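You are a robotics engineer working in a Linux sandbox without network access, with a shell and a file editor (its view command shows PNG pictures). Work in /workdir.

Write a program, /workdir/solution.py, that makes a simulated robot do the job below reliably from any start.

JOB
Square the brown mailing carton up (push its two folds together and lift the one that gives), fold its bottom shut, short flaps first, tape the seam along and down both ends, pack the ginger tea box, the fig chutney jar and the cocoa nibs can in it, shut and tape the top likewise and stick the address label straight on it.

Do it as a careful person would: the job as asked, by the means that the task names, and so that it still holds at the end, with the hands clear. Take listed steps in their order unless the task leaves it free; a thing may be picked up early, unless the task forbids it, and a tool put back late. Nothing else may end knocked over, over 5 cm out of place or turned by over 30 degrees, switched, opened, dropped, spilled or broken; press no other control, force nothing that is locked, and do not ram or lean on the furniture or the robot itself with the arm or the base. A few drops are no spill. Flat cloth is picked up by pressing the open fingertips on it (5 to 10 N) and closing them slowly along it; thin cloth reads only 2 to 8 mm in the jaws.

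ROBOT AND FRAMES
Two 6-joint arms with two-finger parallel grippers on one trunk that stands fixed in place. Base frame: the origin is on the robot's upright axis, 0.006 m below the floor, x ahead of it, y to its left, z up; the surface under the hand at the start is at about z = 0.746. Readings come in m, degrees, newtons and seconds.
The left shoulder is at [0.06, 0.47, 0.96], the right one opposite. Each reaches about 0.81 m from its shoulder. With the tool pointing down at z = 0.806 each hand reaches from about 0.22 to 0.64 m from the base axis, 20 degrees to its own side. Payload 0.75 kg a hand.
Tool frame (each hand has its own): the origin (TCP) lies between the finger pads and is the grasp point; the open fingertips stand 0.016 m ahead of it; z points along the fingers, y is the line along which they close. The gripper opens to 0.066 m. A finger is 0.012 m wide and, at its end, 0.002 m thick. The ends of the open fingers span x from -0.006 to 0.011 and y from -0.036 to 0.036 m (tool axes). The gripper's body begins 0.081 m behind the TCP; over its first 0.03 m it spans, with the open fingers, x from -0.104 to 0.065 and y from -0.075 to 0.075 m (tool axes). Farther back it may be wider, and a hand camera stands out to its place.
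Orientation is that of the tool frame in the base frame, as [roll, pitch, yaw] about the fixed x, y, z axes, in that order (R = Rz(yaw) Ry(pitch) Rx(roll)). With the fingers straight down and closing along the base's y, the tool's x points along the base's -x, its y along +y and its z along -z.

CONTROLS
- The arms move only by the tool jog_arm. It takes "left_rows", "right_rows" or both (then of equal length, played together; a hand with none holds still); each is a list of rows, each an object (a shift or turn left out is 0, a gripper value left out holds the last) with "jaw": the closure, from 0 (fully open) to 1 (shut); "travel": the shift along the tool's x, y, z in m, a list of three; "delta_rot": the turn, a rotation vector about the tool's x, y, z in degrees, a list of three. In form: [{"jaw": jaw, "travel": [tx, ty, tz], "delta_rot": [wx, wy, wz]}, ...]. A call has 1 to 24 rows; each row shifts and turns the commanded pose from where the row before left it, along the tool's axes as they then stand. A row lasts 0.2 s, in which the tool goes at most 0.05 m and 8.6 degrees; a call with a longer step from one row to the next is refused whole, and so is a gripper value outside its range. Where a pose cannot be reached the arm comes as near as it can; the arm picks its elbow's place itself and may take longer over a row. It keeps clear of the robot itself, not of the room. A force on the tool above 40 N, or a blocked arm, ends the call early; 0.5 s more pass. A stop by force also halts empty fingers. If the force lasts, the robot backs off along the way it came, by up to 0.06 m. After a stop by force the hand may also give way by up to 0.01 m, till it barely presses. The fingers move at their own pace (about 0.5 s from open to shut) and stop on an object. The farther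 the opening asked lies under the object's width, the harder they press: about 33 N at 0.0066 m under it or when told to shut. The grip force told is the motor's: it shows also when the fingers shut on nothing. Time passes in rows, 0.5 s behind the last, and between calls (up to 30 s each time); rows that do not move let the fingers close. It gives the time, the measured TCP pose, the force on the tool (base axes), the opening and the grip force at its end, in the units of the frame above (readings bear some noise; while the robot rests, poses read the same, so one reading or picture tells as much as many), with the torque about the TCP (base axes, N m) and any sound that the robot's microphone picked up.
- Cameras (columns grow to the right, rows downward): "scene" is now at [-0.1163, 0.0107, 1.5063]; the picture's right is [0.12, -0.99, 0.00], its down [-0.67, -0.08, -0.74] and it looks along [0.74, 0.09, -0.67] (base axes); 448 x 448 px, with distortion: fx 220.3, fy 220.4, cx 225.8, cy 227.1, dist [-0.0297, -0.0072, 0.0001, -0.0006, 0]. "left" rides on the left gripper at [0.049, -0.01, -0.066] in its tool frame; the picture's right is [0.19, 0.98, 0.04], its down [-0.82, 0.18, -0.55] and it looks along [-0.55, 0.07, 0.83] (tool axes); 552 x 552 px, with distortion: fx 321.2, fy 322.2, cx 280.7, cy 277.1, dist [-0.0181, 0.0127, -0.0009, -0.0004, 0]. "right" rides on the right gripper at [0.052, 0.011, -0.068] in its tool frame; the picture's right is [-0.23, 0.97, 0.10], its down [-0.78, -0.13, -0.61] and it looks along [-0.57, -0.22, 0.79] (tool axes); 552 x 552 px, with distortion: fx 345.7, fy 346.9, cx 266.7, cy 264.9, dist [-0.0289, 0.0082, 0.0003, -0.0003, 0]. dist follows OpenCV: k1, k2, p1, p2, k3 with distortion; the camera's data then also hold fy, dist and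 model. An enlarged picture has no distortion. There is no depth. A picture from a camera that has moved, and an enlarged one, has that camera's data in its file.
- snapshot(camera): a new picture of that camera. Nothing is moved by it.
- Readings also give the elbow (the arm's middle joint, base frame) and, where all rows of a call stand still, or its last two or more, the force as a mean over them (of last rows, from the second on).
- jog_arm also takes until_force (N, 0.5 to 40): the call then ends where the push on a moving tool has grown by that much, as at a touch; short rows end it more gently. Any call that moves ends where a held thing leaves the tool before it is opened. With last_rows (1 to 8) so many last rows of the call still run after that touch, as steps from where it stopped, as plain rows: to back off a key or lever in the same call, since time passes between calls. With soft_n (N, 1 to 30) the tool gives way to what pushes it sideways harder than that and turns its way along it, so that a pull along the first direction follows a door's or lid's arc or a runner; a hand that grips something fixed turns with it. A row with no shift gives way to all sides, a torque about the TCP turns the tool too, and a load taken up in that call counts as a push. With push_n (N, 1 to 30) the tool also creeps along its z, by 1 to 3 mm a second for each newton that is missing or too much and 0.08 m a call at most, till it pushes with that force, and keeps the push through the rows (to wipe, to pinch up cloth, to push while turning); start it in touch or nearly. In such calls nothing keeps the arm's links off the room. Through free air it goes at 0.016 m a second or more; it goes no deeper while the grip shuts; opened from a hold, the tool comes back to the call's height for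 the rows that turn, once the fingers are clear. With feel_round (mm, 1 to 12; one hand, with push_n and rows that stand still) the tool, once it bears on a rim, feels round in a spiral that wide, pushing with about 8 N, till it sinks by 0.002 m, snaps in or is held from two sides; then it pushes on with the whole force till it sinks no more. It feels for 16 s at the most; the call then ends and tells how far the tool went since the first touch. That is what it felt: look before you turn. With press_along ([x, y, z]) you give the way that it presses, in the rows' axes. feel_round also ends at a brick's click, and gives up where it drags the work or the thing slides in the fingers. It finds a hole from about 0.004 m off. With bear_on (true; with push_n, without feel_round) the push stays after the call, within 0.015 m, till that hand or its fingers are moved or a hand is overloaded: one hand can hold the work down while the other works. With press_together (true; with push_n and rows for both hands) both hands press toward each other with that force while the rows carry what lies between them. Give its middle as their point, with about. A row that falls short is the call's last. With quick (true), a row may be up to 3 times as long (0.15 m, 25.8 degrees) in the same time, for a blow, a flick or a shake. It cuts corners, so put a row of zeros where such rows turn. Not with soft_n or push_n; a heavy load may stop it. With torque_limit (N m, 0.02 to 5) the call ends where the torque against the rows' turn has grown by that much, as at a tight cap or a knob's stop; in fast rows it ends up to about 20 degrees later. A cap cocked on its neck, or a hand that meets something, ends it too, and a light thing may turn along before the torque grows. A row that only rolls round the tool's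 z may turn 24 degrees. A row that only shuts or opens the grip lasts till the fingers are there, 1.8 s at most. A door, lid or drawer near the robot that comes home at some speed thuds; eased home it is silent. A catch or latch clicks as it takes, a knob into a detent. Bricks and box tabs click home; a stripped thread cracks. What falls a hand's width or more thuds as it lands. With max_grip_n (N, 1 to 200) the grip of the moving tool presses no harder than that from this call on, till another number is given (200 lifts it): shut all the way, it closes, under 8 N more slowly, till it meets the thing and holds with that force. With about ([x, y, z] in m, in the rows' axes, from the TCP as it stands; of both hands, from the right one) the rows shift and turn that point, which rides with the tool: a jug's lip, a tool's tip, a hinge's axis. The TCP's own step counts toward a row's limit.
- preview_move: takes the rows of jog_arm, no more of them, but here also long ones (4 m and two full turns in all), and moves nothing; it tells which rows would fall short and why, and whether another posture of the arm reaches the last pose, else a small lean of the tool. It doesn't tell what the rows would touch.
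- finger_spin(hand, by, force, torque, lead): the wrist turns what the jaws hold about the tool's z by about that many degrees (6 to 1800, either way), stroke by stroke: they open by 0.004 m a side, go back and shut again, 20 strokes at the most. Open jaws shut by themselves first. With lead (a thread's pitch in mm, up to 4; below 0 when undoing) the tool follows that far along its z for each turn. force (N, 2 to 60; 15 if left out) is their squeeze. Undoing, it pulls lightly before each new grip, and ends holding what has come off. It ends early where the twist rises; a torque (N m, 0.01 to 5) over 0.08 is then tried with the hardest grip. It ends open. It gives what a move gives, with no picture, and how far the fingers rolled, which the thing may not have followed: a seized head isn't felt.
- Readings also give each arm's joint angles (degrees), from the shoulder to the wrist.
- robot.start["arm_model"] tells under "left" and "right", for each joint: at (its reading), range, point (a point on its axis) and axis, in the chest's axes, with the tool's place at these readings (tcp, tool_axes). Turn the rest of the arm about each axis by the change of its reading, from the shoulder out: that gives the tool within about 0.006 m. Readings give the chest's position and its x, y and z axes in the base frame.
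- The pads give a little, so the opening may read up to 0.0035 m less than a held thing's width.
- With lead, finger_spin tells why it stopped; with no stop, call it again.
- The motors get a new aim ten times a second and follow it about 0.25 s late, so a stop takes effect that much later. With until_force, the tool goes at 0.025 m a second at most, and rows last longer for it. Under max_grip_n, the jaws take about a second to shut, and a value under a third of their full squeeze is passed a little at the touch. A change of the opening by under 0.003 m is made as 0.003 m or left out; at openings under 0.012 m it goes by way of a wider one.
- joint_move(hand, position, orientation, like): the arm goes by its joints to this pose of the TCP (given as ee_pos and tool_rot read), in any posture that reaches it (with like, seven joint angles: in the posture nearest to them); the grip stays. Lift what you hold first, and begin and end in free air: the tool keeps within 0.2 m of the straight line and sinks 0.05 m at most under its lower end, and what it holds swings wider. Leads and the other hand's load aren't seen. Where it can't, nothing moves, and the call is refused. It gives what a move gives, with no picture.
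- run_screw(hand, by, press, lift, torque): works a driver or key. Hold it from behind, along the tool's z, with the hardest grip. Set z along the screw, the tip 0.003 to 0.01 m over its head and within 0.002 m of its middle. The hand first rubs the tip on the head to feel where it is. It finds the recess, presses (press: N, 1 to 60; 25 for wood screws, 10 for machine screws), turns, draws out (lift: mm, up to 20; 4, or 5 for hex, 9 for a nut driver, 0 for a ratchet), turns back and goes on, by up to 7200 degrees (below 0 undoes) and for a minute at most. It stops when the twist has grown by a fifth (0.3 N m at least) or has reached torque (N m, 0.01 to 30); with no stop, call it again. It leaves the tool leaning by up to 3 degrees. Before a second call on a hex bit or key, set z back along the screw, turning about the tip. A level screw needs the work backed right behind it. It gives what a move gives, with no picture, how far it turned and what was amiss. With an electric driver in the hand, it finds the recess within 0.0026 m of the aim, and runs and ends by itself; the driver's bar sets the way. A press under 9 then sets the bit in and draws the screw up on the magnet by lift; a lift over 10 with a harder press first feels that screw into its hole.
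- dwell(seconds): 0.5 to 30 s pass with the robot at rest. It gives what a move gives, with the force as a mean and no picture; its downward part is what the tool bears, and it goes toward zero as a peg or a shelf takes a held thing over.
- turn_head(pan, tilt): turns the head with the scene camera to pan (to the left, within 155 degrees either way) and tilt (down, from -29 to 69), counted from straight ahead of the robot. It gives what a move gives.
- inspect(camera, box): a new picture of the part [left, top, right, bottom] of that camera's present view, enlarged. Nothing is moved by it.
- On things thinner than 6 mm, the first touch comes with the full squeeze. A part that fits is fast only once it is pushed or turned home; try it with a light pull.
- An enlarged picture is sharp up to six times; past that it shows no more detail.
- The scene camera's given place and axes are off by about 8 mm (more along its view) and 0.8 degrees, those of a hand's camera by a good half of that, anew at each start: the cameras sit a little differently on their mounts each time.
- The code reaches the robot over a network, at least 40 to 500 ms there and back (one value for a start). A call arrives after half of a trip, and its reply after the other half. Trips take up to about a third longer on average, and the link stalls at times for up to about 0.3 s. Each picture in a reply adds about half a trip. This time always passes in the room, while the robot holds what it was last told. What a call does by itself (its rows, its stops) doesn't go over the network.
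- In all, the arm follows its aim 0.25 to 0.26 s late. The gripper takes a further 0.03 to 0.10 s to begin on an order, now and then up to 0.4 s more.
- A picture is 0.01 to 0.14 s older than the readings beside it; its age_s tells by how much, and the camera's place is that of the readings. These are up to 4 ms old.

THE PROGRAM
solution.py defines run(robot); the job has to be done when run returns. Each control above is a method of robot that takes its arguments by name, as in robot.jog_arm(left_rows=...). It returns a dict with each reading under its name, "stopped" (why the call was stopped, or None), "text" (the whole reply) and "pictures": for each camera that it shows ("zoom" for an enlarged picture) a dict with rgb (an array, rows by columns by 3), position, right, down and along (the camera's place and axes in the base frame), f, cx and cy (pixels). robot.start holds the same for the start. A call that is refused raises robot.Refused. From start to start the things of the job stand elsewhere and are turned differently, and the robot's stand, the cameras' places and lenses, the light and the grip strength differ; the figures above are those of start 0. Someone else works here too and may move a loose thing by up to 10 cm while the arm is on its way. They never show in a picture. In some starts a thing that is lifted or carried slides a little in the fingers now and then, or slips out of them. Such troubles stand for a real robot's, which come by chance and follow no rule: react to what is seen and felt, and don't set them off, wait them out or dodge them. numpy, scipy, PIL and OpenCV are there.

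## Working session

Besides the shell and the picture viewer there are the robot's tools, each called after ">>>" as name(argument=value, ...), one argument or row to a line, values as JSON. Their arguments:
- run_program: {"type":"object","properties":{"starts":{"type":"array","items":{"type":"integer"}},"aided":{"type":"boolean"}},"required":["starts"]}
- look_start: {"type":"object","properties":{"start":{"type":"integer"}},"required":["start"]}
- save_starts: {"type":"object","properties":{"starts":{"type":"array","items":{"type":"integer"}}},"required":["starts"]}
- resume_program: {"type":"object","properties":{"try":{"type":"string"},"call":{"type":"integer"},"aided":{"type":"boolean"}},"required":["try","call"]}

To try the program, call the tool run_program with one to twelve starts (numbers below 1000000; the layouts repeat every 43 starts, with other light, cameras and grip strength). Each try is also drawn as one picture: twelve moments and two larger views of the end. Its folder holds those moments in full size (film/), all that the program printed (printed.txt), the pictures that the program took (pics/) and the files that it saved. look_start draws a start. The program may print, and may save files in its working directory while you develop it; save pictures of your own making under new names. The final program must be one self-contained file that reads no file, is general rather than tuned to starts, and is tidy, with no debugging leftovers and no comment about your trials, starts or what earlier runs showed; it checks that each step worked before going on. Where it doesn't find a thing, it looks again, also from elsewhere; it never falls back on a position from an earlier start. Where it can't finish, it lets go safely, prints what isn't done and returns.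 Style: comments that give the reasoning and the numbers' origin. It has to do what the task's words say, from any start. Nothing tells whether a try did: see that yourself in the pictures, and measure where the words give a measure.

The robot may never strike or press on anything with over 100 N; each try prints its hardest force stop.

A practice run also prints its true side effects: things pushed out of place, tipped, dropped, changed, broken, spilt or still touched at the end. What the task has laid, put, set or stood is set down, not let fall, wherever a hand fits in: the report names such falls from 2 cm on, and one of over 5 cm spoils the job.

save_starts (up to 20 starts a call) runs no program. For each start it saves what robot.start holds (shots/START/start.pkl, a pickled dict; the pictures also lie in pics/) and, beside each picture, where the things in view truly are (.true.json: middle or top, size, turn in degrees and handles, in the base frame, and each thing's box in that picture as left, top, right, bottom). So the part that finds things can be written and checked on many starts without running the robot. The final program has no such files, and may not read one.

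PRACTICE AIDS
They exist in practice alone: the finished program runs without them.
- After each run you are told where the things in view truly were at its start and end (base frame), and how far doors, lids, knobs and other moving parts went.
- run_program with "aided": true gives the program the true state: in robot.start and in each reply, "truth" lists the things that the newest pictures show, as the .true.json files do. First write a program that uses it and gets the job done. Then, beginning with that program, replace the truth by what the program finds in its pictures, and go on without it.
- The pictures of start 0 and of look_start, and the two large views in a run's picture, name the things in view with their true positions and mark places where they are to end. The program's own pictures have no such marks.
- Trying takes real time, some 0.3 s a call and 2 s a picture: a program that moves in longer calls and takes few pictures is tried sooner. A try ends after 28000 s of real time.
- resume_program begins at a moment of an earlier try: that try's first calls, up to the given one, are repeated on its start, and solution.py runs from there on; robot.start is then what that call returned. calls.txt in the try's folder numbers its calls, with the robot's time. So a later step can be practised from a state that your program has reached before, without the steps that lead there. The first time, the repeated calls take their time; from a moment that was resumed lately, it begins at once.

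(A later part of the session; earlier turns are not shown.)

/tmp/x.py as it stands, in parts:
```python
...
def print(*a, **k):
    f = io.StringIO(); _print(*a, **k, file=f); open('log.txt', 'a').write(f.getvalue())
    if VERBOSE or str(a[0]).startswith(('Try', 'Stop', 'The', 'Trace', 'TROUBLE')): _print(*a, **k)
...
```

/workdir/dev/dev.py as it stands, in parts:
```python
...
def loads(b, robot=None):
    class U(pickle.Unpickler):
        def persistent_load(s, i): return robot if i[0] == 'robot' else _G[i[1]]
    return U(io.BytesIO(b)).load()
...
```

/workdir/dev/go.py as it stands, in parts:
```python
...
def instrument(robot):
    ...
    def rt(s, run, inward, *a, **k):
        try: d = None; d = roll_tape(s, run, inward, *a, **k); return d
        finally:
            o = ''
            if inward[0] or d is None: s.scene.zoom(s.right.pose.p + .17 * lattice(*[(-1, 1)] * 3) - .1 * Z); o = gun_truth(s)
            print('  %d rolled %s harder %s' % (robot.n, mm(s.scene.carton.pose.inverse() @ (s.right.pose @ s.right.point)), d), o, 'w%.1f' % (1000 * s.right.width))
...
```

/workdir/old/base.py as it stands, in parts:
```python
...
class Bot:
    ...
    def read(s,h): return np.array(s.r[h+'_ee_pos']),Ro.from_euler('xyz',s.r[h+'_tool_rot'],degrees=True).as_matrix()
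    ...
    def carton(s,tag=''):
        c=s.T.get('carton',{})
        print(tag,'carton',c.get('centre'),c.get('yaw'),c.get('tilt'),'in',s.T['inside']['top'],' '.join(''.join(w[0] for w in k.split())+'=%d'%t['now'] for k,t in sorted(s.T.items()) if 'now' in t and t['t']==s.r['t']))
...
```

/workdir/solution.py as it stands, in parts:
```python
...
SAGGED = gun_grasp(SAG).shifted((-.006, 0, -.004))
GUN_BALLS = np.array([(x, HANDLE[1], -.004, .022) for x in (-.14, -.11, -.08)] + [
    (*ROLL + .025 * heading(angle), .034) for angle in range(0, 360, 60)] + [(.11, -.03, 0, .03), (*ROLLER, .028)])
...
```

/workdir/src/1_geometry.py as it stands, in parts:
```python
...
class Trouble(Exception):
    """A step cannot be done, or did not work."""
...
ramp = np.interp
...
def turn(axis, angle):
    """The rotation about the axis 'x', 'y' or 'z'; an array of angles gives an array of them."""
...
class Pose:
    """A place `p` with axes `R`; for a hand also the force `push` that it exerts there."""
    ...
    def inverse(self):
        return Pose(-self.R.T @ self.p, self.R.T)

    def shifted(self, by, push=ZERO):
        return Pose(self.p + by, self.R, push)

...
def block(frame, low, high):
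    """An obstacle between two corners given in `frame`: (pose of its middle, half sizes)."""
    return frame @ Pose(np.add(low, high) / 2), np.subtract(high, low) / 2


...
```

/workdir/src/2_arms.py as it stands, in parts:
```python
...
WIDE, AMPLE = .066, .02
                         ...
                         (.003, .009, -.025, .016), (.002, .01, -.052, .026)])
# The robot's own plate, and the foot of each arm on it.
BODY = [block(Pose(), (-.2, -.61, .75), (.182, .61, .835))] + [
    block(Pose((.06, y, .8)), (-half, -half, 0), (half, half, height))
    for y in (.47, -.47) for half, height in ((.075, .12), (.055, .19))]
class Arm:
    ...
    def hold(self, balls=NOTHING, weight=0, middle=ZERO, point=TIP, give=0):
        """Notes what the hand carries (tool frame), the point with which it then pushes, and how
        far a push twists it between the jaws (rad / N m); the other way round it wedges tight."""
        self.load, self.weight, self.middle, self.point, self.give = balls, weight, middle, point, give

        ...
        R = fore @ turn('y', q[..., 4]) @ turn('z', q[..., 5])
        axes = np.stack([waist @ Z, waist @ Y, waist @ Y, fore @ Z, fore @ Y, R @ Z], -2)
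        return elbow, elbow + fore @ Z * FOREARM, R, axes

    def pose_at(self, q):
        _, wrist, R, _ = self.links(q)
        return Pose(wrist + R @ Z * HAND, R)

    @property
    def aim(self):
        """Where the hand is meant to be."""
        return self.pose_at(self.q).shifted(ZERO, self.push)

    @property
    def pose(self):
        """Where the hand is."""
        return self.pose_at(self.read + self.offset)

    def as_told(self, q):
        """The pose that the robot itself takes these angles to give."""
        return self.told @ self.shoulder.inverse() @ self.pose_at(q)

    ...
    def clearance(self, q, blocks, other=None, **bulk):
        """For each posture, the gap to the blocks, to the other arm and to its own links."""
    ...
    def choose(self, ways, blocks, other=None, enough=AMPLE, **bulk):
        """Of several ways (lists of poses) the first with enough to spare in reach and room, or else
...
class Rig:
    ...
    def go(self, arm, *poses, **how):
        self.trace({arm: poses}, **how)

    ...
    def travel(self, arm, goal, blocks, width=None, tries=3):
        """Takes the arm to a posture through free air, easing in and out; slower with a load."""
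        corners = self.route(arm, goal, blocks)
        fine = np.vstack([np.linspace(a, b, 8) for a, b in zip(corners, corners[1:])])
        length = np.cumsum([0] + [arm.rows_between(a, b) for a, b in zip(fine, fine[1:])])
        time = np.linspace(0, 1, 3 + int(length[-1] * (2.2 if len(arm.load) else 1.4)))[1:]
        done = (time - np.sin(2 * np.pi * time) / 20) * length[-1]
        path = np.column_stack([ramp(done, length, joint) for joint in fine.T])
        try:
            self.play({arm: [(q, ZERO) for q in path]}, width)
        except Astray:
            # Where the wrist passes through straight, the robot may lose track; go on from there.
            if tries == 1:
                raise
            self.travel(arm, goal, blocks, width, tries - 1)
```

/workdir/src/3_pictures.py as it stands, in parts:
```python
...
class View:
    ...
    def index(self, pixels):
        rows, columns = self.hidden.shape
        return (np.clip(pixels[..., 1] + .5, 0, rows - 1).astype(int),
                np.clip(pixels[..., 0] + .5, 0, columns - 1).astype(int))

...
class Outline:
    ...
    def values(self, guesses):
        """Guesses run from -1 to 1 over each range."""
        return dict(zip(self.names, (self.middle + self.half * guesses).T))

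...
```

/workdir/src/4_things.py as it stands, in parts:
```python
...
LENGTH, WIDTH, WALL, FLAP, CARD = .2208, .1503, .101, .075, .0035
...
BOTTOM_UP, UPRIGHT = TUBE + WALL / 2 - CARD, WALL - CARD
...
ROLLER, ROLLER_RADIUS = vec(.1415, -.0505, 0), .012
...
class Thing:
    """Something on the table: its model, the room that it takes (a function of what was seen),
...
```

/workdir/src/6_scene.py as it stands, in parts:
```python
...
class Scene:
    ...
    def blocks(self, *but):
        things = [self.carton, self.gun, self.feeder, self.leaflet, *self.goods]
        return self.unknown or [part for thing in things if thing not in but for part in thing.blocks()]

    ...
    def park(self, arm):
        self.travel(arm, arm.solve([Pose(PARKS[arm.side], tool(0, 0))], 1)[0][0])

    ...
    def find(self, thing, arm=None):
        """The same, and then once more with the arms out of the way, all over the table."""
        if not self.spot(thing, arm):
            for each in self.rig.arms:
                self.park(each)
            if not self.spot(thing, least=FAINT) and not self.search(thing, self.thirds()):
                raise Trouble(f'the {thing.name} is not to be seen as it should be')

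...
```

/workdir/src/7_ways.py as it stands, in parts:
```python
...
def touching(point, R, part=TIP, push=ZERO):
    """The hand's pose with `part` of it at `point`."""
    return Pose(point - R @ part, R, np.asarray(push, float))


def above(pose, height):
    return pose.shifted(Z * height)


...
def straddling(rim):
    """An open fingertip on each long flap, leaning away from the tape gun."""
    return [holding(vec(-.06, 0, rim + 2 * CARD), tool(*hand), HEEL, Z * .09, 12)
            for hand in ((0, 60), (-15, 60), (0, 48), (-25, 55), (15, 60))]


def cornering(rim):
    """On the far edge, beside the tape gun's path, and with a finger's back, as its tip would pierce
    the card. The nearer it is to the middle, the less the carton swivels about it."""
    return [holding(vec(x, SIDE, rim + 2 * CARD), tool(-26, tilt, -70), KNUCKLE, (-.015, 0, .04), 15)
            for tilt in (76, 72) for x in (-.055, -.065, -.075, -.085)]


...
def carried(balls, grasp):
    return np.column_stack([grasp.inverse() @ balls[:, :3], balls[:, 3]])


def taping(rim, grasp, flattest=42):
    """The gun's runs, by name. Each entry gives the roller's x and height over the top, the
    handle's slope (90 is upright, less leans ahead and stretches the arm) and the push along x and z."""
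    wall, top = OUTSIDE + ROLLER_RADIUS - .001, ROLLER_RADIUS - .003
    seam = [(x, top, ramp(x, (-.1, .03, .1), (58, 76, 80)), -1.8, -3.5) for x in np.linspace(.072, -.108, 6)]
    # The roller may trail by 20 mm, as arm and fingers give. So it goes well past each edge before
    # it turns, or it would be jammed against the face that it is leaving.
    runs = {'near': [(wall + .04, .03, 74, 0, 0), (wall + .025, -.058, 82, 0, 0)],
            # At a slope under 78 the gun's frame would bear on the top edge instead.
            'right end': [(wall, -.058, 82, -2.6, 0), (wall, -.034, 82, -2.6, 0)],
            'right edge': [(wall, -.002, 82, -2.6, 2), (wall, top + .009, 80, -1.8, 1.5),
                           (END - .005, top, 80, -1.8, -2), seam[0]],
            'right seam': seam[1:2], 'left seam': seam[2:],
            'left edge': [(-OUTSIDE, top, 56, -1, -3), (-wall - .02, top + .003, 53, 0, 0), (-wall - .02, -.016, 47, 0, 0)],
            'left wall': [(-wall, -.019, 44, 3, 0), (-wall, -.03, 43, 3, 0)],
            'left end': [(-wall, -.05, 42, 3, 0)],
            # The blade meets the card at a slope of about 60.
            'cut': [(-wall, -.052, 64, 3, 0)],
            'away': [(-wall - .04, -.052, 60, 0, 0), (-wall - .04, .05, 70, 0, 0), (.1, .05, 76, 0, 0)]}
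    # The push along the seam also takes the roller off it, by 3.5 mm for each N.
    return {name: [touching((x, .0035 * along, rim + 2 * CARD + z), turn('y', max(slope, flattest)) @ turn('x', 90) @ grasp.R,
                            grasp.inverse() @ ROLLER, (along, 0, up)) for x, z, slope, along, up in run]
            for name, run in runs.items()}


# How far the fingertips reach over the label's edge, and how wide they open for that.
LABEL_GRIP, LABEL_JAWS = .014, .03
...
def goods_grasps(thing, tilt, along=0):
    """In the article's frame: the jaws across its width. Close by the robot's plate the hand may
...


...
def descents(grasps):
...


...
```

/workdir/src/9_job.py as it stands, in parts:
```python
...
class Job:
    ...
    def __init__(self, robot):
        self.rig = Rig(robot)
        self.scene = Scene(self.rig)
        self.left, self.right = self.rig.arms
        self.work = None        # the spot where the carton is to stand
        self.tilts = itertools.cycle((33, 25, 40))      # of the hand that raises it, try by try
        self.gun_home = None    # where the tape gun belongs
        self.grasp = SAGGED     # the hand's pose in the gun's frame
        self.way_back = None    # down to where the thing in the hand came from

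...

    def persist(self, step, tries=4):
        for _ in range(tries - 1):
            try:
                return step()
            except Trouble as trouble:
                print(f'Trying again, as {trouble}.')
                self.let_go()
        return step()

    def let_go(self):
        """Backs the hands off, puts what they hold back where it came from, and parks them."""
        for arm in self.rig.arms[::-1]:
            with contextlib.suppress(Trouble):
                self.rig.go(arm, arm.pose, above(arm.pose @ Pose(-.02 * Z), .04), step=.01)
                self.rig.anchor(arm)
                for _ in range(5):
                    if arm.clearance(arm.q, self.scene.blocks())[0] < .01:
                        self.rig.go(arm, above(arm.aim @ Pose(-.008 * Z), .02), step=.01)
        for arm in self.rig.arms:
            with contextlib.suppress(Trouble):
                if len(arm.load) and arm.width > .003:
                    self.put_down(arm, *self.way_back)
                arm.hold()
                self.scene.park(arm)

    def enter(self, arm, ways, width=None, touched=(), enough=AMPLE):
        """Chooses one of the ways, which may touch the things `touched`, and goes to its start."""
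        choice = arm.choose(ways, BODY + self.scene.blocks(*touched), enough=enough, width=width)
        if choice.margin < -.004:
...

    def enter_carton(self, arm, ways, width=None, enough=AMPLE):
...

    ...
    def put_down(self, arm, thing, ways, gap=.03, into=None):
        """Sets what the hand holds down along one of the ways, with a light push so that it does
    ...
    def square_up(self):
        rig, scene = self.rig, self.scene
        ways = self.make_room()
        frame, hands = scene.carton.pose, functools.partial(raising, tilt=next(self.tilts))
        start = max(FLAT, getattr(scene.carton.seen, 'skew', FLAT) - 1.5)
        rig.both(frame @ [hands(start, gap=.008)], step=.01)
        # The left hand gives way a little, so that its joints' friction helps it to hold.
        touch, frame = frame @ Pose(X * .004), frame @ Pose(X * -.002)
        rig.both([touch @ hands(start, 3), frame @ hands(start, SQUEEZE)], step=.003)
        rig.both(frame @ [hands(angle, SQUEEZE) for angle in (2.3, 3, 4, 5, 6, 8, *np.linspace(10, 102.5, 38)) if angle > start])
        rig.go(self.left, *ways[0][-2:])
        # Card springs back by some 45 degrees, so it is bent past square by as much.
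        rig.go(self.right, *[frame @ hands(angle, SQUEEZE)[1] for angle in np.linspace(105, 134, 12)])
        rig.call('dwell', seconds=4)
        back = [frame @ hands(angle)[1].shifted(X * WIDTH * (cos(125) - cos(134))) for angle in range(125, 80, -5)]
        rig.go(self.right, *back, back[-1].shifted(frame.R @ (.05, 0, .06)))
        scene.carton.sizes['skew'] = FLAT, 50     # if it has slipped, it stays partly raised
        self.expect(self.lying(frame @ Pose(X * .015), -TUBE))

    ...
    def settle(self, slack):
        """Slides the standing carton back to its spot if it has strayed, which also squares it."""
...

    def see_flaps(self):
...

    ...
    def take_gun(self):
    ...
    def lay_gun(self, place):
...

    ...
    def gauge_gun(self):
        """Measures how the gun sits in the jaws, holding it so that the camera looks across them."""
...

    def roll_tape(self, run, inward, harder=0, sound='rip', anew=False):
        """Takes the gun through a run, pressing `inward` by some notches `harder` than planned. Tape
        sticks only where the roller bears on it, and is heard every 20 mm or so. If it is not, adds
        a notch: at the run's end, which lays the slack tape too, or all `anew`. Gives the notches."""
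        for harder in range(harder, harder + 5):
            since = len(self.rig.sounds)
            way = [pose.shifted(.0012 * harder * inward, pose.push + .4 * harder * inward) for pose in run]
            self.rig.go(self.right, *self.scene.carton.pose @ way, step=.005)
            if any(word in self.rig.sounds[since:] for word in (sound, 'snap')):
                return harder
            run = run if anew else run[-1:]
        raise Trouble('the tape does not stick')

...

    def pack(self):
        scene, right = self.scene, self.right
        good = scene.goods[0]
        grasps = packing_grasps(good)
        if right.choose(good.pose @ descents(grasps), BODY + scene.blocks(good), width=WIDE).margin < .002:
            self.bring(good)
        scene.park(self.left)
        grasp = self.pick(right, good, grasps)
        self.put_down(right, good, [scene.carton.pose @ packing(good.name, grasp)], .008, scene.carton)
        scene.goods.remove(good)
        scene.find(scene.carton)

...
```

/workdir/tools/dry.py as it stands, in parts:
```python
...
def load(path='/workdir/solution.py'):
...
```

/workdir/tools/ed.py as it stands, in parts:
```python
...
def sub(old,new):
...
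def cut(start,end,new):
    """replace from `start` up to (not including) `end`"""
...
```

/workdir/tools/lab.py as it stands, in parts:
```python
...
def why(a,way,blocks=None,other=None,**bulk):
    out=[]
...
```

```bash
cd /workdir && grep -h "  spot " runs/092_*/log.txt | awk '{print}' | head -40; grep "enter right\|look standing" runs/092_start96/log.txt | sed -n 1,40p | cut -c1-170; cat > /tmp/a.py <<'E'
import sys; sys.path.insert(0,'tools')
from lab import *
job,n,T,k=loads(open('runs/092_start96/ck04_183.pkl','rb').read(),None)
s=job.scene; R=job.right; print(R.shoulder.p,R.offset, job.work.pose.p, job.work.pose.yaw, s.carton.pose.p,s.carton.pose.yaw)
for F in (job.work.pose,s.carton.pose):
  for f in (42,45,48): print(why(R,F@sum(taping(BOTTOM_UP,SAGGED,f).values(),[]),BODY+s.blocks(s.carton,s.gun),width=.022,load=carried(GUN_BALLS,SAGGED)))
E
OMP_NUM_THREADS=1 python3 /tmp/a.py
```

```text
  spot (0.395 -0.200 -72) 0.004 ['gin', 'tap'] 2s
  spot (0.362 -0.070 -97) 0.013 ['gin', 'fig'] 2s
  spot (0.367 -0.072 -92) 0.013 [] 0s
  spot (0.350 -0.215 -76) 0.013 ['gin', 'tap'] 5s
  spot (0.330 -0.023 -90) 0.013 ['gin', 'coc', 'fig'] 2s
  spot (0.339 -0.031 -87) 0.013 [] 0s
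  spot (0.365 -0.170 -68) 0.002 ['gin', 'coc', 'fig'] 4s
  spot (0.332 -0.238 -90) 0.013 ['gin', 'fig'] 0s
  spot (0.335 -0.226 -90) 0.013 [] 0s
  spot (0.334 -0.227 -90) 0.013 [] 0s
  spot (0.332 -0.228 -90) 0.013 [] 0s
  spot (0.326 -0.227 -89) 0.013 [] 0s
  spot (0.350 -0.215 -76) 0.013 ['gin', 'coc', 'fig'] 4s
  spot (0.370 -0.197 -90) 0.013 ['gin', 'coc', 'fig'] 1s
  spot (0.370 -0.195 -90) 0.013 [] 0s
  spot (0.367 -0.204 -83) 0.013 [] 0s
  spot (0.366 -0.202 -83) 0.013 [] 0s
  spot (0.350 -0.215 -76) 0.013 ['gin', 'fig'] 3s
  spot (0.358 -0.194 -90) 0.013 ['gin', 'fig'] 1s
  spot (0.357 -0.198 -90) 0.013 [] 0s
  spot (0.358 -0.199 -90) 0.013 [] 0s
  spot (0.358 -0.198 -90) 0.013 [] 0s
  spot (0.358 -0.198 -89) 0.013 [] 0s
  spot (0.357 -0.192 -90) 0.013 [] 0s
  spot (0.358 -0.195 -90) 0.013 [] 0s
  spot (0.358 -0.195 -90) 0.013 [] 0s
  spot (0.358 -0.195 -90) 0.013 [] 0s
  spot (0.350 -0.215 -76) 0.014 ['gin', 'coc', 'fig'] 3s
  spot (0.406 -0.185 -90) 0.013 ['gin', 'fig'] 1s
  spot (0.406 -0.185 -90) 0.013 ['gin', 'fig'] 1s
  spot (0.403 -0.188 -90) 0.013 [] 0s
  spot (0.405 -0.187 -90) 0.013 [] 0s
  spot (0.391 -0.184 -90) 0.013 [] 0s
  spot (0.391 -0.185 -89) 0.013 [] 0s
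  spot (0.391 -0.185 -89) 0.013 [] 0s
  spot (0.391 -0.185 -89) 0.013 [] 0s
  spot (0.350 -0.215 -76) 0.013 ['gin', 'fig'] 5s
  spot (0.386 -0.141 -76) 0.013 ['gin', 'coc', 'fig'] 1s
  spot (0.379 -0.139 -76) 0.013 [] 0s
  spot (0.377 -0.139 -76) 0.013 [] 0s
  161 look standing_carton q0.85 (0.345 -0.214 -76) moved [-5  1] skew=89.5 left=-0.322 right=-3.47 near=4.74 far=-4.77
  162 look standing_carton q0.84 (0.346 -0.215 -76) moved [ 1 -1] skew=89.8 near=0.849 far=-6.85
  183 look standing_carton q0.85 (0.359 -0.207 -78) moved [13  7] skew=91.6 near=48.6 far=42.5
  184 look standing_carton q0.83 (0.359 -0.207 -77) moved [0 0] skew=90.7 near=48.6 far=42.6
  195 enter right 0.002 #2 [ 34. -27. 115. 143. -48.  27.] ['tape', 'lay_strip']
  235 look standing_carton q0.73 (0.356 -0.207 -78) moved [-3  0] skew=90.4 near=1.25 far=67.1
  235 enter right 0.010 #0 [-18.  -3. 145. -32.   9.  41.] ['take_gun', 'hover']
  247 enter right -0.001 #2 [ 35. -28. 115. 143. -50.  28.] ['tape', 'lay_strip']
  275 enter right 0.011 #0 [-18.  -2. 145. -38.   9.  48.] ['lay_gun', 'put_down']
  290 look standing_carton q0.73 (0.357 -0.207 -77) moved [-2 -1] skew=90.8 near=1.44 far=38
  290 enter right 0.011 #0 [-18.  -2. 144. -37.  10.  48.] ['take_gun', 'hover']
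  302 enter right 0.003 #2 [ 34. -27. 115. 144. -49.  27.] ['tape', 'lay_strip']
  329 enter right 0.010 #0 [-19.  -1. 143. -36.  10.  46.] ['lay_gun', 'put_down']
  344 look standing_carton q0.70 (0.356 -0.205 -78) moved [-2  0] skew=91 near=75.6 far=67.7
  352 look standing_carton q0.75 (0.352 -0.213 -76) moved [2 2] skew=90.9 near=2.55 far=66.9
  364 enter right 0.010 #0 [ 33. -29. 116. 146. -48.  23.] ['tape', 'lay_strip']
  393 enter right 0.011 #0 [-18.  -1. 143. -38.  10.  48.] ['lay_gun', 'put_down']
  412 enter right 0.011 #0 [ -14.   28.  114.   60.   97. -147.] ['set_upright', 'roll']
  419 look standing_carton q0.86 (0.344 -0.214 -77) moved [-6  1] skew=92 left=-0.156 right=-2.13 near=2.51 far=-7.08
  445 look standing_carton q0.84 (0.343 -0.213 -77) moved [0 0] skew=92 left=-0.923 right=-5.3 near=2.61 far=-7.29
  470 look standing_carton q0.85 (0.344 -0.214 -77) moved [1 0] skew=91.8 left=-1.11 right=-4.06 near=2.24 far=-6.6
  484 look standing_carton q0.85 (0.343 -0.213 -77) moved [-1  0] skew=91.6 left=-1.31 right=-5.12 near=2.87 far=-4.25
  485 look standing_carton q0.85 (0.343 -0.213 -77) moved [0 0] skew=92.1 near=2.86 far=-7.3
  506 look standing_carton q0.79 (0.346 -0.213 -76) moved [3 1] skew=92 near=45.7 far=42.9
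  507 look standing_carton q0.78 (0.346 -0.213 -76) moved [0 0] skew=92.2 near=46.7 far=42.4
  561 look standing_carton q0.73 (0.345 -0.213 -75) moved [-1  0] skew=91.9 near=9.56 far=63.8
  601 enter right 0.010 #1 [-20.  -3. 129.  -3.  37.  11.] ['lay_gun', 'put_down']
[ 0.0602 -0.47    0.9594] [ 0.2283 -0.1519 -0.3715 -0.5354 -1.2875  3.7343] [ 0.35   -0.215   0.7479] -76.0 [ 0.3593 -0.2071  0.7479] -78.05517634954465
bend+1 span 0.577@15 joint6 left 16@0 q5 26@1 leap 53 clear 0.034@15
bend+1 span 0.577@15 joint6 left 16@0 q5 26@1 leap 53 clear 0.034@15
bend+1 span 0.575@15 joint6 left 16@0 q5 26@1 leap 53 clear 0.037@15
bend-1 span 0.595@15 joint5 left 7@15 q5 29@1 leap 58 clear 0.024@15
bend-1 span 0.595@15 joint5 left 7@15 q5 29@1 leap 58 clear 0.024@15
bend-1 span 0.592@15 joint5 left 8@15 q5 29@1 leap 58 clear 0.027@15
```

```bash
cd /workdir && grep -n "" runs/092_start93/log.txt | sed -n '/n=257/,$p' | grep -v "true tilt" | cut -c1-260 | head -60; sed -n '/n=70/,$p' runs/092_start97/log.txt | cut -c1-220 | head -12;  grep -B12 "n=70" runs/092_start97/log.txt | cut -c1-220
```

```text
103:TROUBLE n=257 tape lay_strip roll_tape: the tape does not stick
104:Trying again, as the tape does not stick.
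105:   TXT 258 heard: snap
106:  262 enter right 0.005 #4 [-48. -16. 130.   2.  63. -43.] ['let_go', 'put_down']
107:  271 look standing_carton q0.71 (0.358 -0.216 -75) moved [ 0 -5] skew=90.2 near=1.71 far=68.2
109:  271 enter right 0.007 #4 [-45. -12. 129.  -0.  63. -40.] ['take_gun', 'hover']
110:  273 look tape_gun(hand) q0.85 (0.245 -0.641 -5) moved [ 5 -5]  err [-3  1] 1 
111:  274 grip right off [-3  1  2] width 22.1
112:  281 gauge: roller moved [ 13   0 -16] lean 40 | grip 29.6 true h[ 0  2 -4] slope 113 side 0 roller [181 -28 176] wall [-108    2]
113:  283 enter right 0.004 #0 [  30.  -27.  112.  -29.   51. -163.] ['tape', 'lay_strip']
114:   TXT 287 heard: rip
115:  288 rolled [110  -3 145] harder 0 h[ 2  1 -2] slope 81 side 0 roller [129   0 147] wall [-108    2] w22.6
116:   TXT 289 heard: rip, rip, rip
117:  291 rolled [ 54   1 195] harder 0 h[ 3  2 -3] slope 81 side 2 roller [ 64   7 194] wall [-108    2] w21.8
118:   TXT 292 heard: rip
119:  292 rolled [ 16   2 195] harder 0  w21.8
120:   TXT 296 heard: rip, rip
121:  296 rolled [-22   3 194] harder 0  w21.8
122:   TXT 297 heard: rip, rip
123:  297 rolled [-56   4 193] harder 0  w21.8
124:   TXT 298 heard: rip, rip
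125:  298 rolled [-92   4 192] harder 0  w22.1
126:   TXT 299 heard: rip
127:  299 rolled [-139   -4  176] harder 0  w21.6
128:  306 rolled [-111    4  151] harder None h[ 5  7 -5] slope 47 side -4 roller [-120   -1  132] wall [-108    2] w22.9
129:TROUBLE n=306 tape lay_strip roll_tape: the tape does not stick
130:Trying again, as the tape does not stick.
131:  313 enter right 0.011 #4 [-48. -15. 130.   3.  63. -44.] ['let_go', 'put_down']
132:   TXT 314 heard: snap
133:   TXT 315 right hand out of reach, approached as far as the arm can: row 4 (row 4: the arm would meet the robot's body; short by 0.014 m and 2.0 degrees)
134:   TXT 315 the right wrist leant on something, up to 39 N
135:   TXT 315 hardest press of base, trunk or arm so far: 38 N
136:   TXT 315 stopped in row 5 (right hand): the arm was blocked (hand on the robot's body); the commanded pose is now the measured one
137:  316 look standing_carton q0.69 (0.357 -0.217 -74) moved [-1 -1] skew=91.2 near=78.6 far=67.6
139:   TXT 317 heard: thud
140:   TXT 317 hardest press of base, trunk or arm so far: 38 N
141:   TXT 318 hardest press of base, trunk or arm so far: 38 N
142:   TXT 319 hardest press of base, trunk or arm so far: 38 N
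143:   TXT 320 hardest press of base, trunk or arm so far: 38 N
144:  321 look tape_gun(hand) q-0.18 (0.229 -0.655 -10) moved [-16 -15]  err [ 229 -735] -10 
145:  322 look tape_gun q0.19 (0.135 -0.654 -24) moved [-110  -13]  err [ 135 -734] -24 
146:  323 look tape_gun q0.21 (0.120 -0.641 -23) moved [-15  13]  err [ 120 -721] -23 
147:   TXT 324 hardest press of base, trunk or arm so far: 38 N
148:   TXT 325 hardest press of base, trunk or arm so far: 38 N
149:  326 look tape_gun q-0.16 (0.240 -0.620 -2) moved [-5 20]  err [ 240 -700] -2 
150:  327 look tape_gun q0.20 (0.271 -0.522 32) moved [ 26 119]  err [ 271 -602] 32 
151:  328 look tape_gun q0.20 (0.281 -0.539 31) moved [ 10 -17]  err [ 281 -619] 31 
152:  332 look tape_gun q0.22 (0.647 -0.359 75) moved [-8  3]  err [ 647 -439] 75 
153:  333 look tape_gun q0.24 (0.579 -0.124 87) moved [ 2 -2]  err [ 579 -204] 87 
154:  334 look tape_gun q-0.01 (0.551 0.011 86) moved [  7 -14]  err [551 -69] 86 
155:  335 look tape_gun q0.25 (0.653 -0.362 71) moved [-1  0]  err [ 653 -442] 71 
156:   TXT 336 hardest press of base, trunk or arm so far: 38 N
157:  337 look tape_gun(hand) q0.20 (0.596 -0.113 91) moved [19  8]  err [539 -56] -15 
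158:   TXT 338 hardest press of base, trunk or arm so far: 38 N
159:   TXT 339 hardest press of base, trunk or arm so far: 38 N
160:  340 look tape_gun(hand) q0.10 (0.565 0.011 85) moved [ 21 -14]  err [508  68] -21 
161:   TXT 341 hardest press of base, trunk or arm so far: 38 N
162:TROUBLE n=341 tape take_gun hover find: the tape gun is not to be seen as it should be
163:Trying again, as the tape gun is not to be seen as it should be.
164:   TXT 342 hardest press of base, trunk or arm so far: 38 N
TROUBLE n=70 square_up make_room clear take_gun trace _logged_play play: a move was stopped: stopped in row 10 (right hand): the held thing left the tool; the commanded pose is now the measured one
Trying again, as a move was stopped: stopped in row 10 (right hand): the held thing left the tool; the commanded pose is now the measured one.
  spot (0.363 -0.230 -76) 0.013 ['fig', 'tap'] 1s
  76 enter right 0.002 #0 [  0.  12. 129. -53.  29.  95.] ['take_gun', 'hover']
  78 look tape_gun(hand) q0.81 (0.458 -0.578 -51) moved [-13 -16]  err [2 5] 0 
  78 enter right 0.010 #2 [-18.  14.  99.   0.  67.  33.] ['take_gun', 'hover']
  80 look tape_gun(hand) q0.84 (0.457 -0.579 -51) moved [-1 -1]  err [1 4] 0 
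  81 grip right off [-1  2  1] width 21.8
  87 gauge: roller moved [  6   0 -11] lean 38 | grip 25.0 true h[1 4 2] slope 113 side -0 roller [ 133 -109  179] wall [-33  -2]
  93 look tape_gun(hand) q0.77 (0.395 -0.684 -51) moved [-1  3]  err [2 6] 0 
TROUBLE n=93 square_up make_room clear bring: no hand can take the ginger tea box
Trying again, as no hand can take the ginger tea box.
  60 look feeder q0.85 (0.467 0.073 -65) moved [0 0]  err [1 3] 0 
  61 look leaflet q0.97 (0.610 -0.237 13) moved [0 0]  err [2 0] 1 
  62 look tea_box q0.87 (0.230 0.116 -54) moved [2 1] length=0.0925 width=0.0421 height=0.0536 err [5 4] -1 [0.091, 0.042, 0.064]
  63 look can q0.88 (0.313 0.107 -90) moved [-2  0] width=0.0532 height=0.064 err [3 3] -0 [0.051, 0.051, 0.067]
  64 look jar q0.91 (0.327 0.011 -90) moved [-1  0] width=0.0529 height=0.0651 err [2 2] -0 [0.052, 0.052, 0.066]
== 1 square the carton up n=65 t=147
  spot (0.380 -0.200 -72) 0.006 ['gin', 'coc', 'fig'] 5s
  spot (0.363 -0.230 -76) 0.013 ['fig', 'tap'] 1s
  65 enter right 0.004 #1 [ -8.   9. 116. -14.  44.  50.] ['take_gun', 'hover']
  67 look tape_gun(hand) q0.82 (0.471 -0.562 -50) moved [1 3]  err [2 7] -1 
  68 grip right off [-1  1  0] width 21.9
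   TXT 70 stopped in row 10 (right hand): the held thing left the tool; the commanded pose is now the measured one
TROUBLE n=70 square_up make_room clear take_gun trace _logged_play play: a move was stopped: stopped in row 10 (right hand): the held thing left the tool; the commanded pose is now the measured one
```

```bash
cd /workdir && cat tools/lg.py | head -30; tools/lg.py runs/092_start93 runs/092_start93/ck04_221.pkl 306 316 2>&1 | cut -c1-250
```

```text
#!/usr/bin/env python3
# lg.py run checkpoint first last: the hands' logged places in the carton's frame
import sys; sys.path.insert(0,'/workdir/tools'); from lab import *
import glob
R=sorted(glob.glob('/workdir/runs/%s*'%sys.argv[1]))[-1]; ck=sys.argv[2] if '/' in sys.argv[2] else glob.glob(R+'/ck%02d_*'%int(sys.argv[2]))[0]
job,n,T,k=loads(open(ck,'rb').read()); F=job.scene.carton.pose; Fi=F.inverse(); print(R,F.p,F.yaw)
for n,side,motors,read,slide,push,q,w,force in pickle.load(open(R+'/log.pkl','rb')):
    if int(sys.argv[3])<=n<=int(sys.argv[4]):
        a=getattr(job,side); P=lambda q:Fi@a.pose_at(q+a.offset)
        print(n,side[0],'aim',np.round(1000*(P(q)@a.point),1),'off',np.round(1000*(P(read)@a.point-P(q)@a.point),1),'motors',np.round(1000*(P(motors)@a.point-P(q)@a.point)),'rot',np.round(twist_of(P(read).R@P(q).R.T),1),'push',np.round(Fi.R@push,1),'felt',np.round(-Fi.R@force,1))
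Traceback (most recent call last):
  File "/workdir/tools/lg.py", line 5, in <module>
    R=sorted(glob.glob('/workdir/runs/%s*'%sys.argv[1]))[-1]; ck=sys.argv[2] if '/' in sys.argv[2] else glob.glob(R+'/ck%02d_*'%int(sys.argv[2]))[0]
      ~~~~~~~~~~~~~~~~~~~~~~~~~~~~~~~~~~~~~~~~~~~~~~~~~~^^^^
IndexError: list index out of range
```

```bash
cd /workdir && cat > /tmp/a.py <<'E'
import sys; sys.path.insert(0,'tools')
from lab import *
job,n,T,k=loads(open('runs/092_start93/ck04_221.pkl','rb').read(),None)
for n,side,motors,read,slide,push,q,w,force in pickle.load(open('runs/092_start93/log.pkl','rb')):
    if 257<=n<=266 or 306<=n<=316:
        a=getattr(job,side); print(n,side[0],np.round(q),np.round(read),np.round(a.pose_at(read+a.offset).p,3),'clear %.3f'%a.clearance(read+a.offset,BODY,width=w)[0], np.round(force))
E
OMP_NUM_THREADS=1 python3 /tmp/a.py; sed -n '312,317p' runs/092_start93/calls.txt | cut -c1-200
```

```text
258 l [-45.  52.  50. -85.  53.  25.] [-45.  53.  50. -85.  53.  26.] [ 0.421 -0.127  0.98 ] clear 0.057 [ 16. -18.  -4.]
260 l [-44.  50.  51. -84.  54.  24.] [-44.  50.  50. -83.  54.  23.] [ 0.424 -0.119  0.999] clear 0.057 [ 15. -16.  -3.]
261 l [-44.  48.  51. -82.  55.  21.] [-44.  48.  51. -82.  55.  21.] [ 0.425 -0.111  1.02 ] clear 0.058 [ 14. -15.  -3.]
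262 l [  1. -23. 112.  -3.  90.   1.] [  1. -22. 112.  -3.  90.   1.] [0.301 0.47  1.059] clear 0.081 [10. -1.  2.]
266 r [-48. -16. 130.   3.  64. -44.] [-48. -16. 130.   3.  64. -44.] [ 0.236 -0.652  0.943] clear 0.108 [-8.  6. -7.]
307 r [  83.   48.   26.  -65.  107. -157.] [  83.   52.   20.  -66.  108. -160.] [0.295 0.031 1.101] clear -0.008 [ -2. -18.  -8.]
309 l [-45.  53.  49. -85.  52.  24.] [-45.  53.  49. -84.  53.  24.] [ 0.42 -0.13  0.98] clear 0.056 [ 14. -14.  -4.]
311 l [-45.  50.  49. -83.  54.  22.] [-45.  51.  49. -82.  53.  21.] [ 0.422 -0.123  0.999] clear 0.057 [ 16. -18.  -4.]
312 l [-44.  48.  50. -81.  55.  19.] [-44.  48.  50. -81.  55.  19.] [ 0.423 -0.114  1.022] clear 0.058 [  8. -11.  -2.]
313 l [  1. -23. 112.  -3.  90.   1.] [  1. -22. 112.  -3.  90.   1.] [0.302 0.471 1.059] clear 0.081 [10. -1.  2.]
315 r [ 118.   31.   33.  -64.   82. -150.] [ 118.   31.   33.  -64.   82. -150.] [-0.042  0.094  1.246] clear 0.047 [-3.  4.  1.]
312 869.8 s jog_arm
313 874.8 s jog_arm
314 881.3 s jog_arm
315 882.9 s jog_arm
316 883.1 s inspect
317 889.3 s jog_arm
```

```bash
cd /workdir && cat tools/ed.py; cat > /tmp/e.py <<'E'
import sys; sys.path.insert(0,'tools')
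from ed import *
sub('''# The robot's own plate, and the foot of each arm on it.
BODY = [block(Pose(), (-.2, -.61, .75), (.182, .61, .835))] + [''','''# The robot's own plate, the head's mast, and the foot of each arm.
BODY = [block(Pose(), (-.2, -.61, .75), (.182, .61, .835)), block(Pose(), (-.3, -.1, .8), (-.02, .1, 1.65))] + [''')
sub('''def taping(rim, grasp, flattest=42):''','''def taping(rim, grasp, flattest=40):''')
cut('''    # The roller may trail by 20 mm, as arm''','''    runs = {'near':''','''    # The roller may trail by 20 mm, as arm and fingers give. So it goes well past each edge before
    # it turns, or it would be jammed against the face that it is leaving.
''')
cut('''            'left edge': [''','''# How far the fingertips reach over''','''            'left edge': [(x, top, 56, -1.8, -3.5) for x in (-.114, -.12, -.127, -.135)],
            # The blade, 26 mm above the roller, meets the card from a slope of 44 on.
            'left wall': [(-wall, -.01, flattest + 4, 2.5, 0), (-wall, -.022, flattest, 2.5, 0)],
            'left end': [(-wall, -.048, flattest, 2.5, 0)],
            'cut': [(-wall, -.05, 64, 3, 0)],
            'away': [(-wall - .04, -.05, 60, 0, 0), (-wall - .04, .05, 70, 0, 0), (.1, .05, 76, 0, 0)]}

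    def hand(x, z, slope, along, up):
        # The push along the seam twists the gun in the jaws, which takes the roller off the seam.
        y = ramp(along, (-2.6, 0, 2.5), (-.009, 0, .016))
        return touching((x, y, rim + 2 * CARD + z), turn('y', slope) @ turn('x', 90) @ grasp.R,
                        grasp.inverse() @ ROLLER, (along, 0, up))

    return {name: [hand(*entry) for entry in run] for name, run in runs.items()}


''')
E
grep -n "def cut" -A8 tools/ed.py >/dev/null; python3 /tmp/e.py; grep -n "def taping" -A34 src/7_ways.py
```

```text
"""sub(old, new): replace once in whichever src/dev file holds it"""
import glob
def sub(old,new):
    hits=[f for f in glob.glob('/workdir/src/*.py')+['/workdir/dev/go.py','/workdir/dev/dev.py'] if old in open(f).read()]
    assert len(hits)==1 and open(hits[0]).read().count(old)==1,(hits,old)
    s=open(hits[0]).read(); open(hits[0],'w').write(s.replace(old,new))
def cut(start,end,new):
    """replace from `start` up to (not including) `end`"""
    hits=[f for f in glob.glob('/workdir/src/*.py')+['/workdir/dev/go.py'] if start in open(f).read()]
    assert len(hits)==1 and open(hits[0]).read().count(start)==1,(hits,start)
    s=open(hits[0]).read(); a=s.index(start); b=s.index(end,a+len(start)) if end else len(s); open(hits[0],'w').write(s[:a]+new+s[b:])
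178:def taping(rim, grasp, flattest=40):
179-    """The gun's runs, by name. Each entry gives the roller's x and height over the top, the
180-    handle's slope (90 is upright, less leans ahead and stretches the arm) and the push along x and z."""
181-    wall, top = OUTSIDE + ROLLER_RADIUS - .001, ROLLER_RADIUS - .003
182-    seam = [(x, top, ramp(x, (-.1, .03, .1), (58, 76, 80)), -1.8, -3.5) for x in np.linspace(.072, -.108, 6)]
183-    # The roller may trail by 20 mm, as arm and fingers give. So it goes well past each edge before
184-    # it turns, or it would be jammed against the face that it is leaving.
185-    runs = {'near': [(wall + .04, .03, 74, 0, 0), (wall + .025, -.058, 82, 0, 0)],
186-            # At a slope under 78 the gun's frame would bear on the top edge instead.
187-            'right end': [(wall, -.058, 82, -2.6, 0), (wall, -.034, 82, -2.6, 0)],
188-            'right edge': [(wall, -.002, 82, -2.6, 2), (wall, top + .009, 80, -1.8, 1.5),
189-                           (END - .005, top, 80, -1.8, -2), seam[0]],
190-            'right seam': seam[1:2], 'left seam': seam[2:],
191-            'left edge': [(x, top, 56, -1.8, -3.5) for x in (-.114, -.12, -.127, -.135)],
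192-            # The blade, 26 mm above the roller, meets the card from a slope of 44 on.
193-            'left wall': [(-wall, -.01, flattest + 4, 2.5, 0), (-wall, -.022, flattest, 2.5, 0)],
194-            'left end': [(-wall, -.048, flattest, 2.5, 0)],
195-            'cut': [(-wall, -.05, 64, 3, 0)],
196-            'away': [(-wall - .04, -.05, 60, 0, 0), (-wall - .04, .05, 70, 0, 0), (.1, .05, 76, 0, 0)]}
197-
198-    def hand(x, z, slope, along, up):
199-        # The push along the seam twists the gun in the jaws, which takes the roller off the seam.
200-        y = ramp(along, (-2.6, 0, 2.5), (-.009, 0, .016))
201-        return touching((x, y, rim + 2 * CARD + z), turn('y', slope) @ turn('x', 90) @ grasp.R,
202-                        grasp.inverse() @ ROLLER, (along, 0, up))
203-
204-    return {name: [hand(*entry) for entry in run] for name, run in runs.items()}
205-
206-
207-# How far the fingertips reach over the label's edge, and how wide they open for that.
208-LABEL_GRIP, LABEL_JAWS = .014, .03
209-LABEL_BALLS = np.array([(0, 0, .055, .04), (0, 0, .09, .04)])
210-# As on the leaflet: lengthwise on the top, towards one long side.
211-LABEL_PLACE = Pose((0, -.02, UPRIGHT + 2 * CARD))
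212-# How the hand may hold it: the jaws one above the other, and the fingers along it or at an angle.
```

```bash
cd /workdir && cat > /tmp/e.py <<'E'
import sys; sys.path.insert(0,'tools')
from ed import *
cut('''    def roll_tape(self''','''    def pack(self):''','''    def roll_tape(self, run, inward, sound='rip', anew=False):
        """Takes the gun through a run, and tells whether the tape was heard. It sticks only where the
        roller bears on it, with a rip every 20 mm or so. Failing that, presses `inward` a notch
        harder from here on: at the run's end, which lays the slack tape too, or all `anew`."""
        for self.notches in range(self.notches, self.notches + 5):
            since = len(self.rig.sounds)
            way = [pose.shifted(.0012 * self.notches * inward, pose.push + .4 * self.notches * inward) for pose in run]
            self.rig.go(self.right, *self.scene.carton.pose @ way, step=.005)
            if any(word in self.rig.sounds[since:] for word in (sound, 'snap')):
                return True
            run = run if anew else run[-1:]
        return False

    def lay_strip(self):
        """Tells whether the strip has run in one piece from the right wall to down the left one."""
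        rig, scene, left, right = self.rig, self.scene, self.left, self.right
        frame, rim = scene.carton.pose, scene.carton.seen.rim
        rig.go(left, *self.enter_carton(left, straddling(rim), WIDE)[1:], step=.008)
        options = [taping(rim, self.grasp, flattest) for flattest in (38, 40, 42)]
        ways = [frame @ sum(runs.values(), []) for runs in options]
        runs = options[ways.index(self.enter(right, ways, touched=[scene.carton, scene.gun], enough=0))]
        rig.go(right, frame @ runs['near'][1], step=.012)
        self.notches = 0
        begun = self.roll_tape(runs['right end'], -X, anew=True) and self.roll_tape(runs['right edge'], -X)
        rig.sounds = ''
        if not (begun and self.roll_tape(runs['right seam'], -Z)):
            raise Trouble('the tape does not stick')
        # The tape holds the flaps by now, so the left hand can get out of its path.
        rig.go(left, above(left.aim, .04).shifted(frame.R @ (-.04, 0, 0)))
        rig.go(left, *self.enter_carton(left, cornering(rim), 0, .006)[1:], step=.008)
        checks, heights = zip(*[(self.roll_tape([pose], -Z), right.height) for pose in runs['left seam']])
        # The roller drops by 15 mm or more as it leaves the top.
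        for pose in runs['left edge']:
            if right.height > heights[-2] - .009:
                rig.go(right, frame @ pose, step=.005)
        rig.go(right, *frame @ runs['left wall'], step=.005)
        whole, self.notches = all(checks) and 'snap' not in rig.sounds, 0
        whole &= self.roll_tape(runs['left end'], X) and right.height < frame.p[2] + rim - .028
        if not rig.sounds.endswith('snap'):
            self.roll_tape(runs['cut'], X, 'snap')
        rig.go(right, *frame @ runs['away'], step=.012)
        rig.go(left, above(left.aim, .05))
        return whole

    def tape(self):
        scene = self.scene
        rim = self.see_flaps().rim
        way = scene.carton.pose @ sum(taping(rim, SAGGED).values(), [])
        self.settle(.025 if self.right.choose([way], BODY).margin > .002 else .005)
        self.take_gun()
        self.gauge_gun()
        if self.grasp.p[2] > SAGGED.p[2] + .012:
            raise Trouble('the gun has slid out to the fingertips')
        whole = self.lay_strip()
        scene.carton = Thing('carton', taped_carton, taped_room, scene.carton.pose, 20, rim=(rim, rim), skew=(82, 98))
        self.lay_gun(scene.gun.pose if scene.goods else self.gun_home)
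        scene.find(scene.carton)
        if not whole:
            raise Trouble('the tape has not run in one piece')

''')
sub('''        self.way_back = None    #''','''        self.notches = 0        # by how many the gun presses harder than planned
        self.way_back = None    #''')
sub('''    def as_told(self, q):''','''    @property
    def height(self):
        """Of the point with which it pushes."""
        return (self.pose @ self.point)[2]

    def as_told(self, q):''')
sub('''        self.tilts = itertools.cycle((33, 25, 40))      # of the hand that raises it, try by try
''','''        self.attempt = 0        # at the present step
''')
sub('''tilt=next(self.tilts))''','''tilt=(33, 25, 40)[self.attempt % 3])''')
cut('''    def persist(self''','''    def let_go''','''    def persist(self, step, tries=4):
        for self.attempt in range(tries):
            try:
                return step()
            except Trouble as trouble:
                if self.attempt == tries - 1:
                    raise
                print(f'Trying again, as {trouble}.')
                self.let_go()

''')
sub('''        for arm in self.rig.arms:
            with contextlib.suppress(Trouble):
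                if len(arm.load) and arm.width > .003:
                    self.put_down(arm, *self.way_back)
                arm.hold()
                self.scene.park(arm)
''','''        for arm in self.rig.arms:
            for _ in range(3):
                with contextlib.suppress(Trouble):
                    if len(arm.load) and arm.width > .003:
                        self.put_down(arm, *self.way_back)
                    arm.hold()
                    self.scene.park(arm)
                    break
''')
sub('''        """Takes the arm to a posture through free air, easing in and out; slower with a load."""
''','''        """Takes the arm to a posture through free air, easing in and out; slower with a load."""
        if len(arm.load) and width is not None:
            raise Trouble(f'the {arm.side} hand is not free')
''')
sub('''        try: d = None; d = roll_tape(s, run, inward, *a, **k); return d
        finally:
            o = \'\'''','''        try: d = None; r = roll_tape(s, run, inward, *a, **k); d = s.notches if r else None; return r
        finally:
            o = \'\'''')
E
python3 /tmp/e.py; cat > /tmp/a.py <<'E'
import sys; sys.path.insert(0,'tools')
from lab import *
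job,n,T,k=loads(open('runs/092_start97/ck01_65.pkl','rb').read(),None)
s=job.scene; good=s.goods[0]
for g in s.goods+[s.feeder,s.carton]: print(g.name,g.pose.p,g.pose.yaw)
for arm in job.rig.arms:
  for tilt in (0,18,32):
    for i,w in enumerate(good.pose@descents(goods_grasps(good,tilt))):
        m=arm.choose([w],BODY+s.blocks(good),width=WIDE).margin
        if m>-.012: print(arm.side,tilt,i,'%.3f'%m,why(arm,w,BODY,width=WIDE),[ '%.3f'%arm.choose([w],t.blocks(),width=WIDE).margin for t in s.goods[1:]+[s.feeder]])
E
OMP_NUM_THREADS=1 python3 /tmp/a.py
```

```text
ginger tea box [0.2304 0.1156 0.7334] -54.140473424330835
cocoa nibs can [0.3128 0.1068 0.7334] -90.0
fig chutney jar [0.3266 0.0109 0.7334] -90.0
label feeder [0.4674 0.073  0.7334] -64.85613172810295
carton [ 0.4384 -0.2449  0.7334] -73.3573606376012
left 0 1 -0.011 bend+1 span 0.412@0 joint6 left 4@0 q5 42@2 leap 9 clear -0.011@2 ['0.004', '0.004', '0.004']
left 0 4 -0.006 bend+1 span 0.406@0 joint2 left 42@2 q5 41@2 leap 9 clear -0.006@2 ['0.004', '0.020', '0.020']
left 0 5 -0.003 bend-1 span 0.406@0 joint4 left 8@0 q5 41@2 leap 9 clear -0.003@2 ['0.001', '0.011', '0.011']
left 0 8 -0.002 bend-1 span 0.402@0 joint6 left 11@0 q5 43@2 leap 8 clear 0.003@2 ['-0.002', '0.020', '0.020']
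left 0 9 -0.006 bend-1 span 0.402@0 joint4 left 19@0 q5 43@2 leap 8 clear 0.005@2 ['-0.006', '0.020', '0.020']
left 18 1 -0.002 bend+1 span 0.483@0 joint6 left 1@2 q5 66@2 leap 9 clear -0.002@2 ['-0.002', '-0.002', '-0.002']
left 18 5 -0.007 bend-1 span 0.477@0 joint4 left 7@0 q5 66@2 leap 9 clear 0.005@2 ['-0.007', '0.009', '0.009']
left 18 8 -0.007 bend-1 span 0.329@1 joint6 left 21@0 q5 21@2 leap 20 clear -0.007@2 ['0.011', '0.020', '0.020']
left 32 1 -0.005 bend-1 span 0.531@0 joint4 left 0@0 q5 85@2 leap 11 clear -0.005@0 ['-0.005', '-0.005', '-0.005']
left 32 3 -0.006 bend+1 span 0.537@0 joint6 left 8@0 q5 87@2 leap 12 clear -0.006@0 ['-0.006', '-0.006', '-0.006']
right 18 1 -0.002 bend-1 span 0.577@1 joint4 left 10@0 q5 63@2 leap 7 clear -0.002@2 ['-0.000', '0.016', '0.016']
right 32 1 -0.005 bend-1 span 0.553@1 joint2 left 14@2 q5 52@2 leap 6 clear 0.005@2 ['-0.005', '0.005', '0.020']
right 32 3 -0.005 bend-1 span 0.527@1 joint2 left 18@2 q5 39@2 leap 7 clear -0.005@2 ['0.000', '0.008', '0.020']
```

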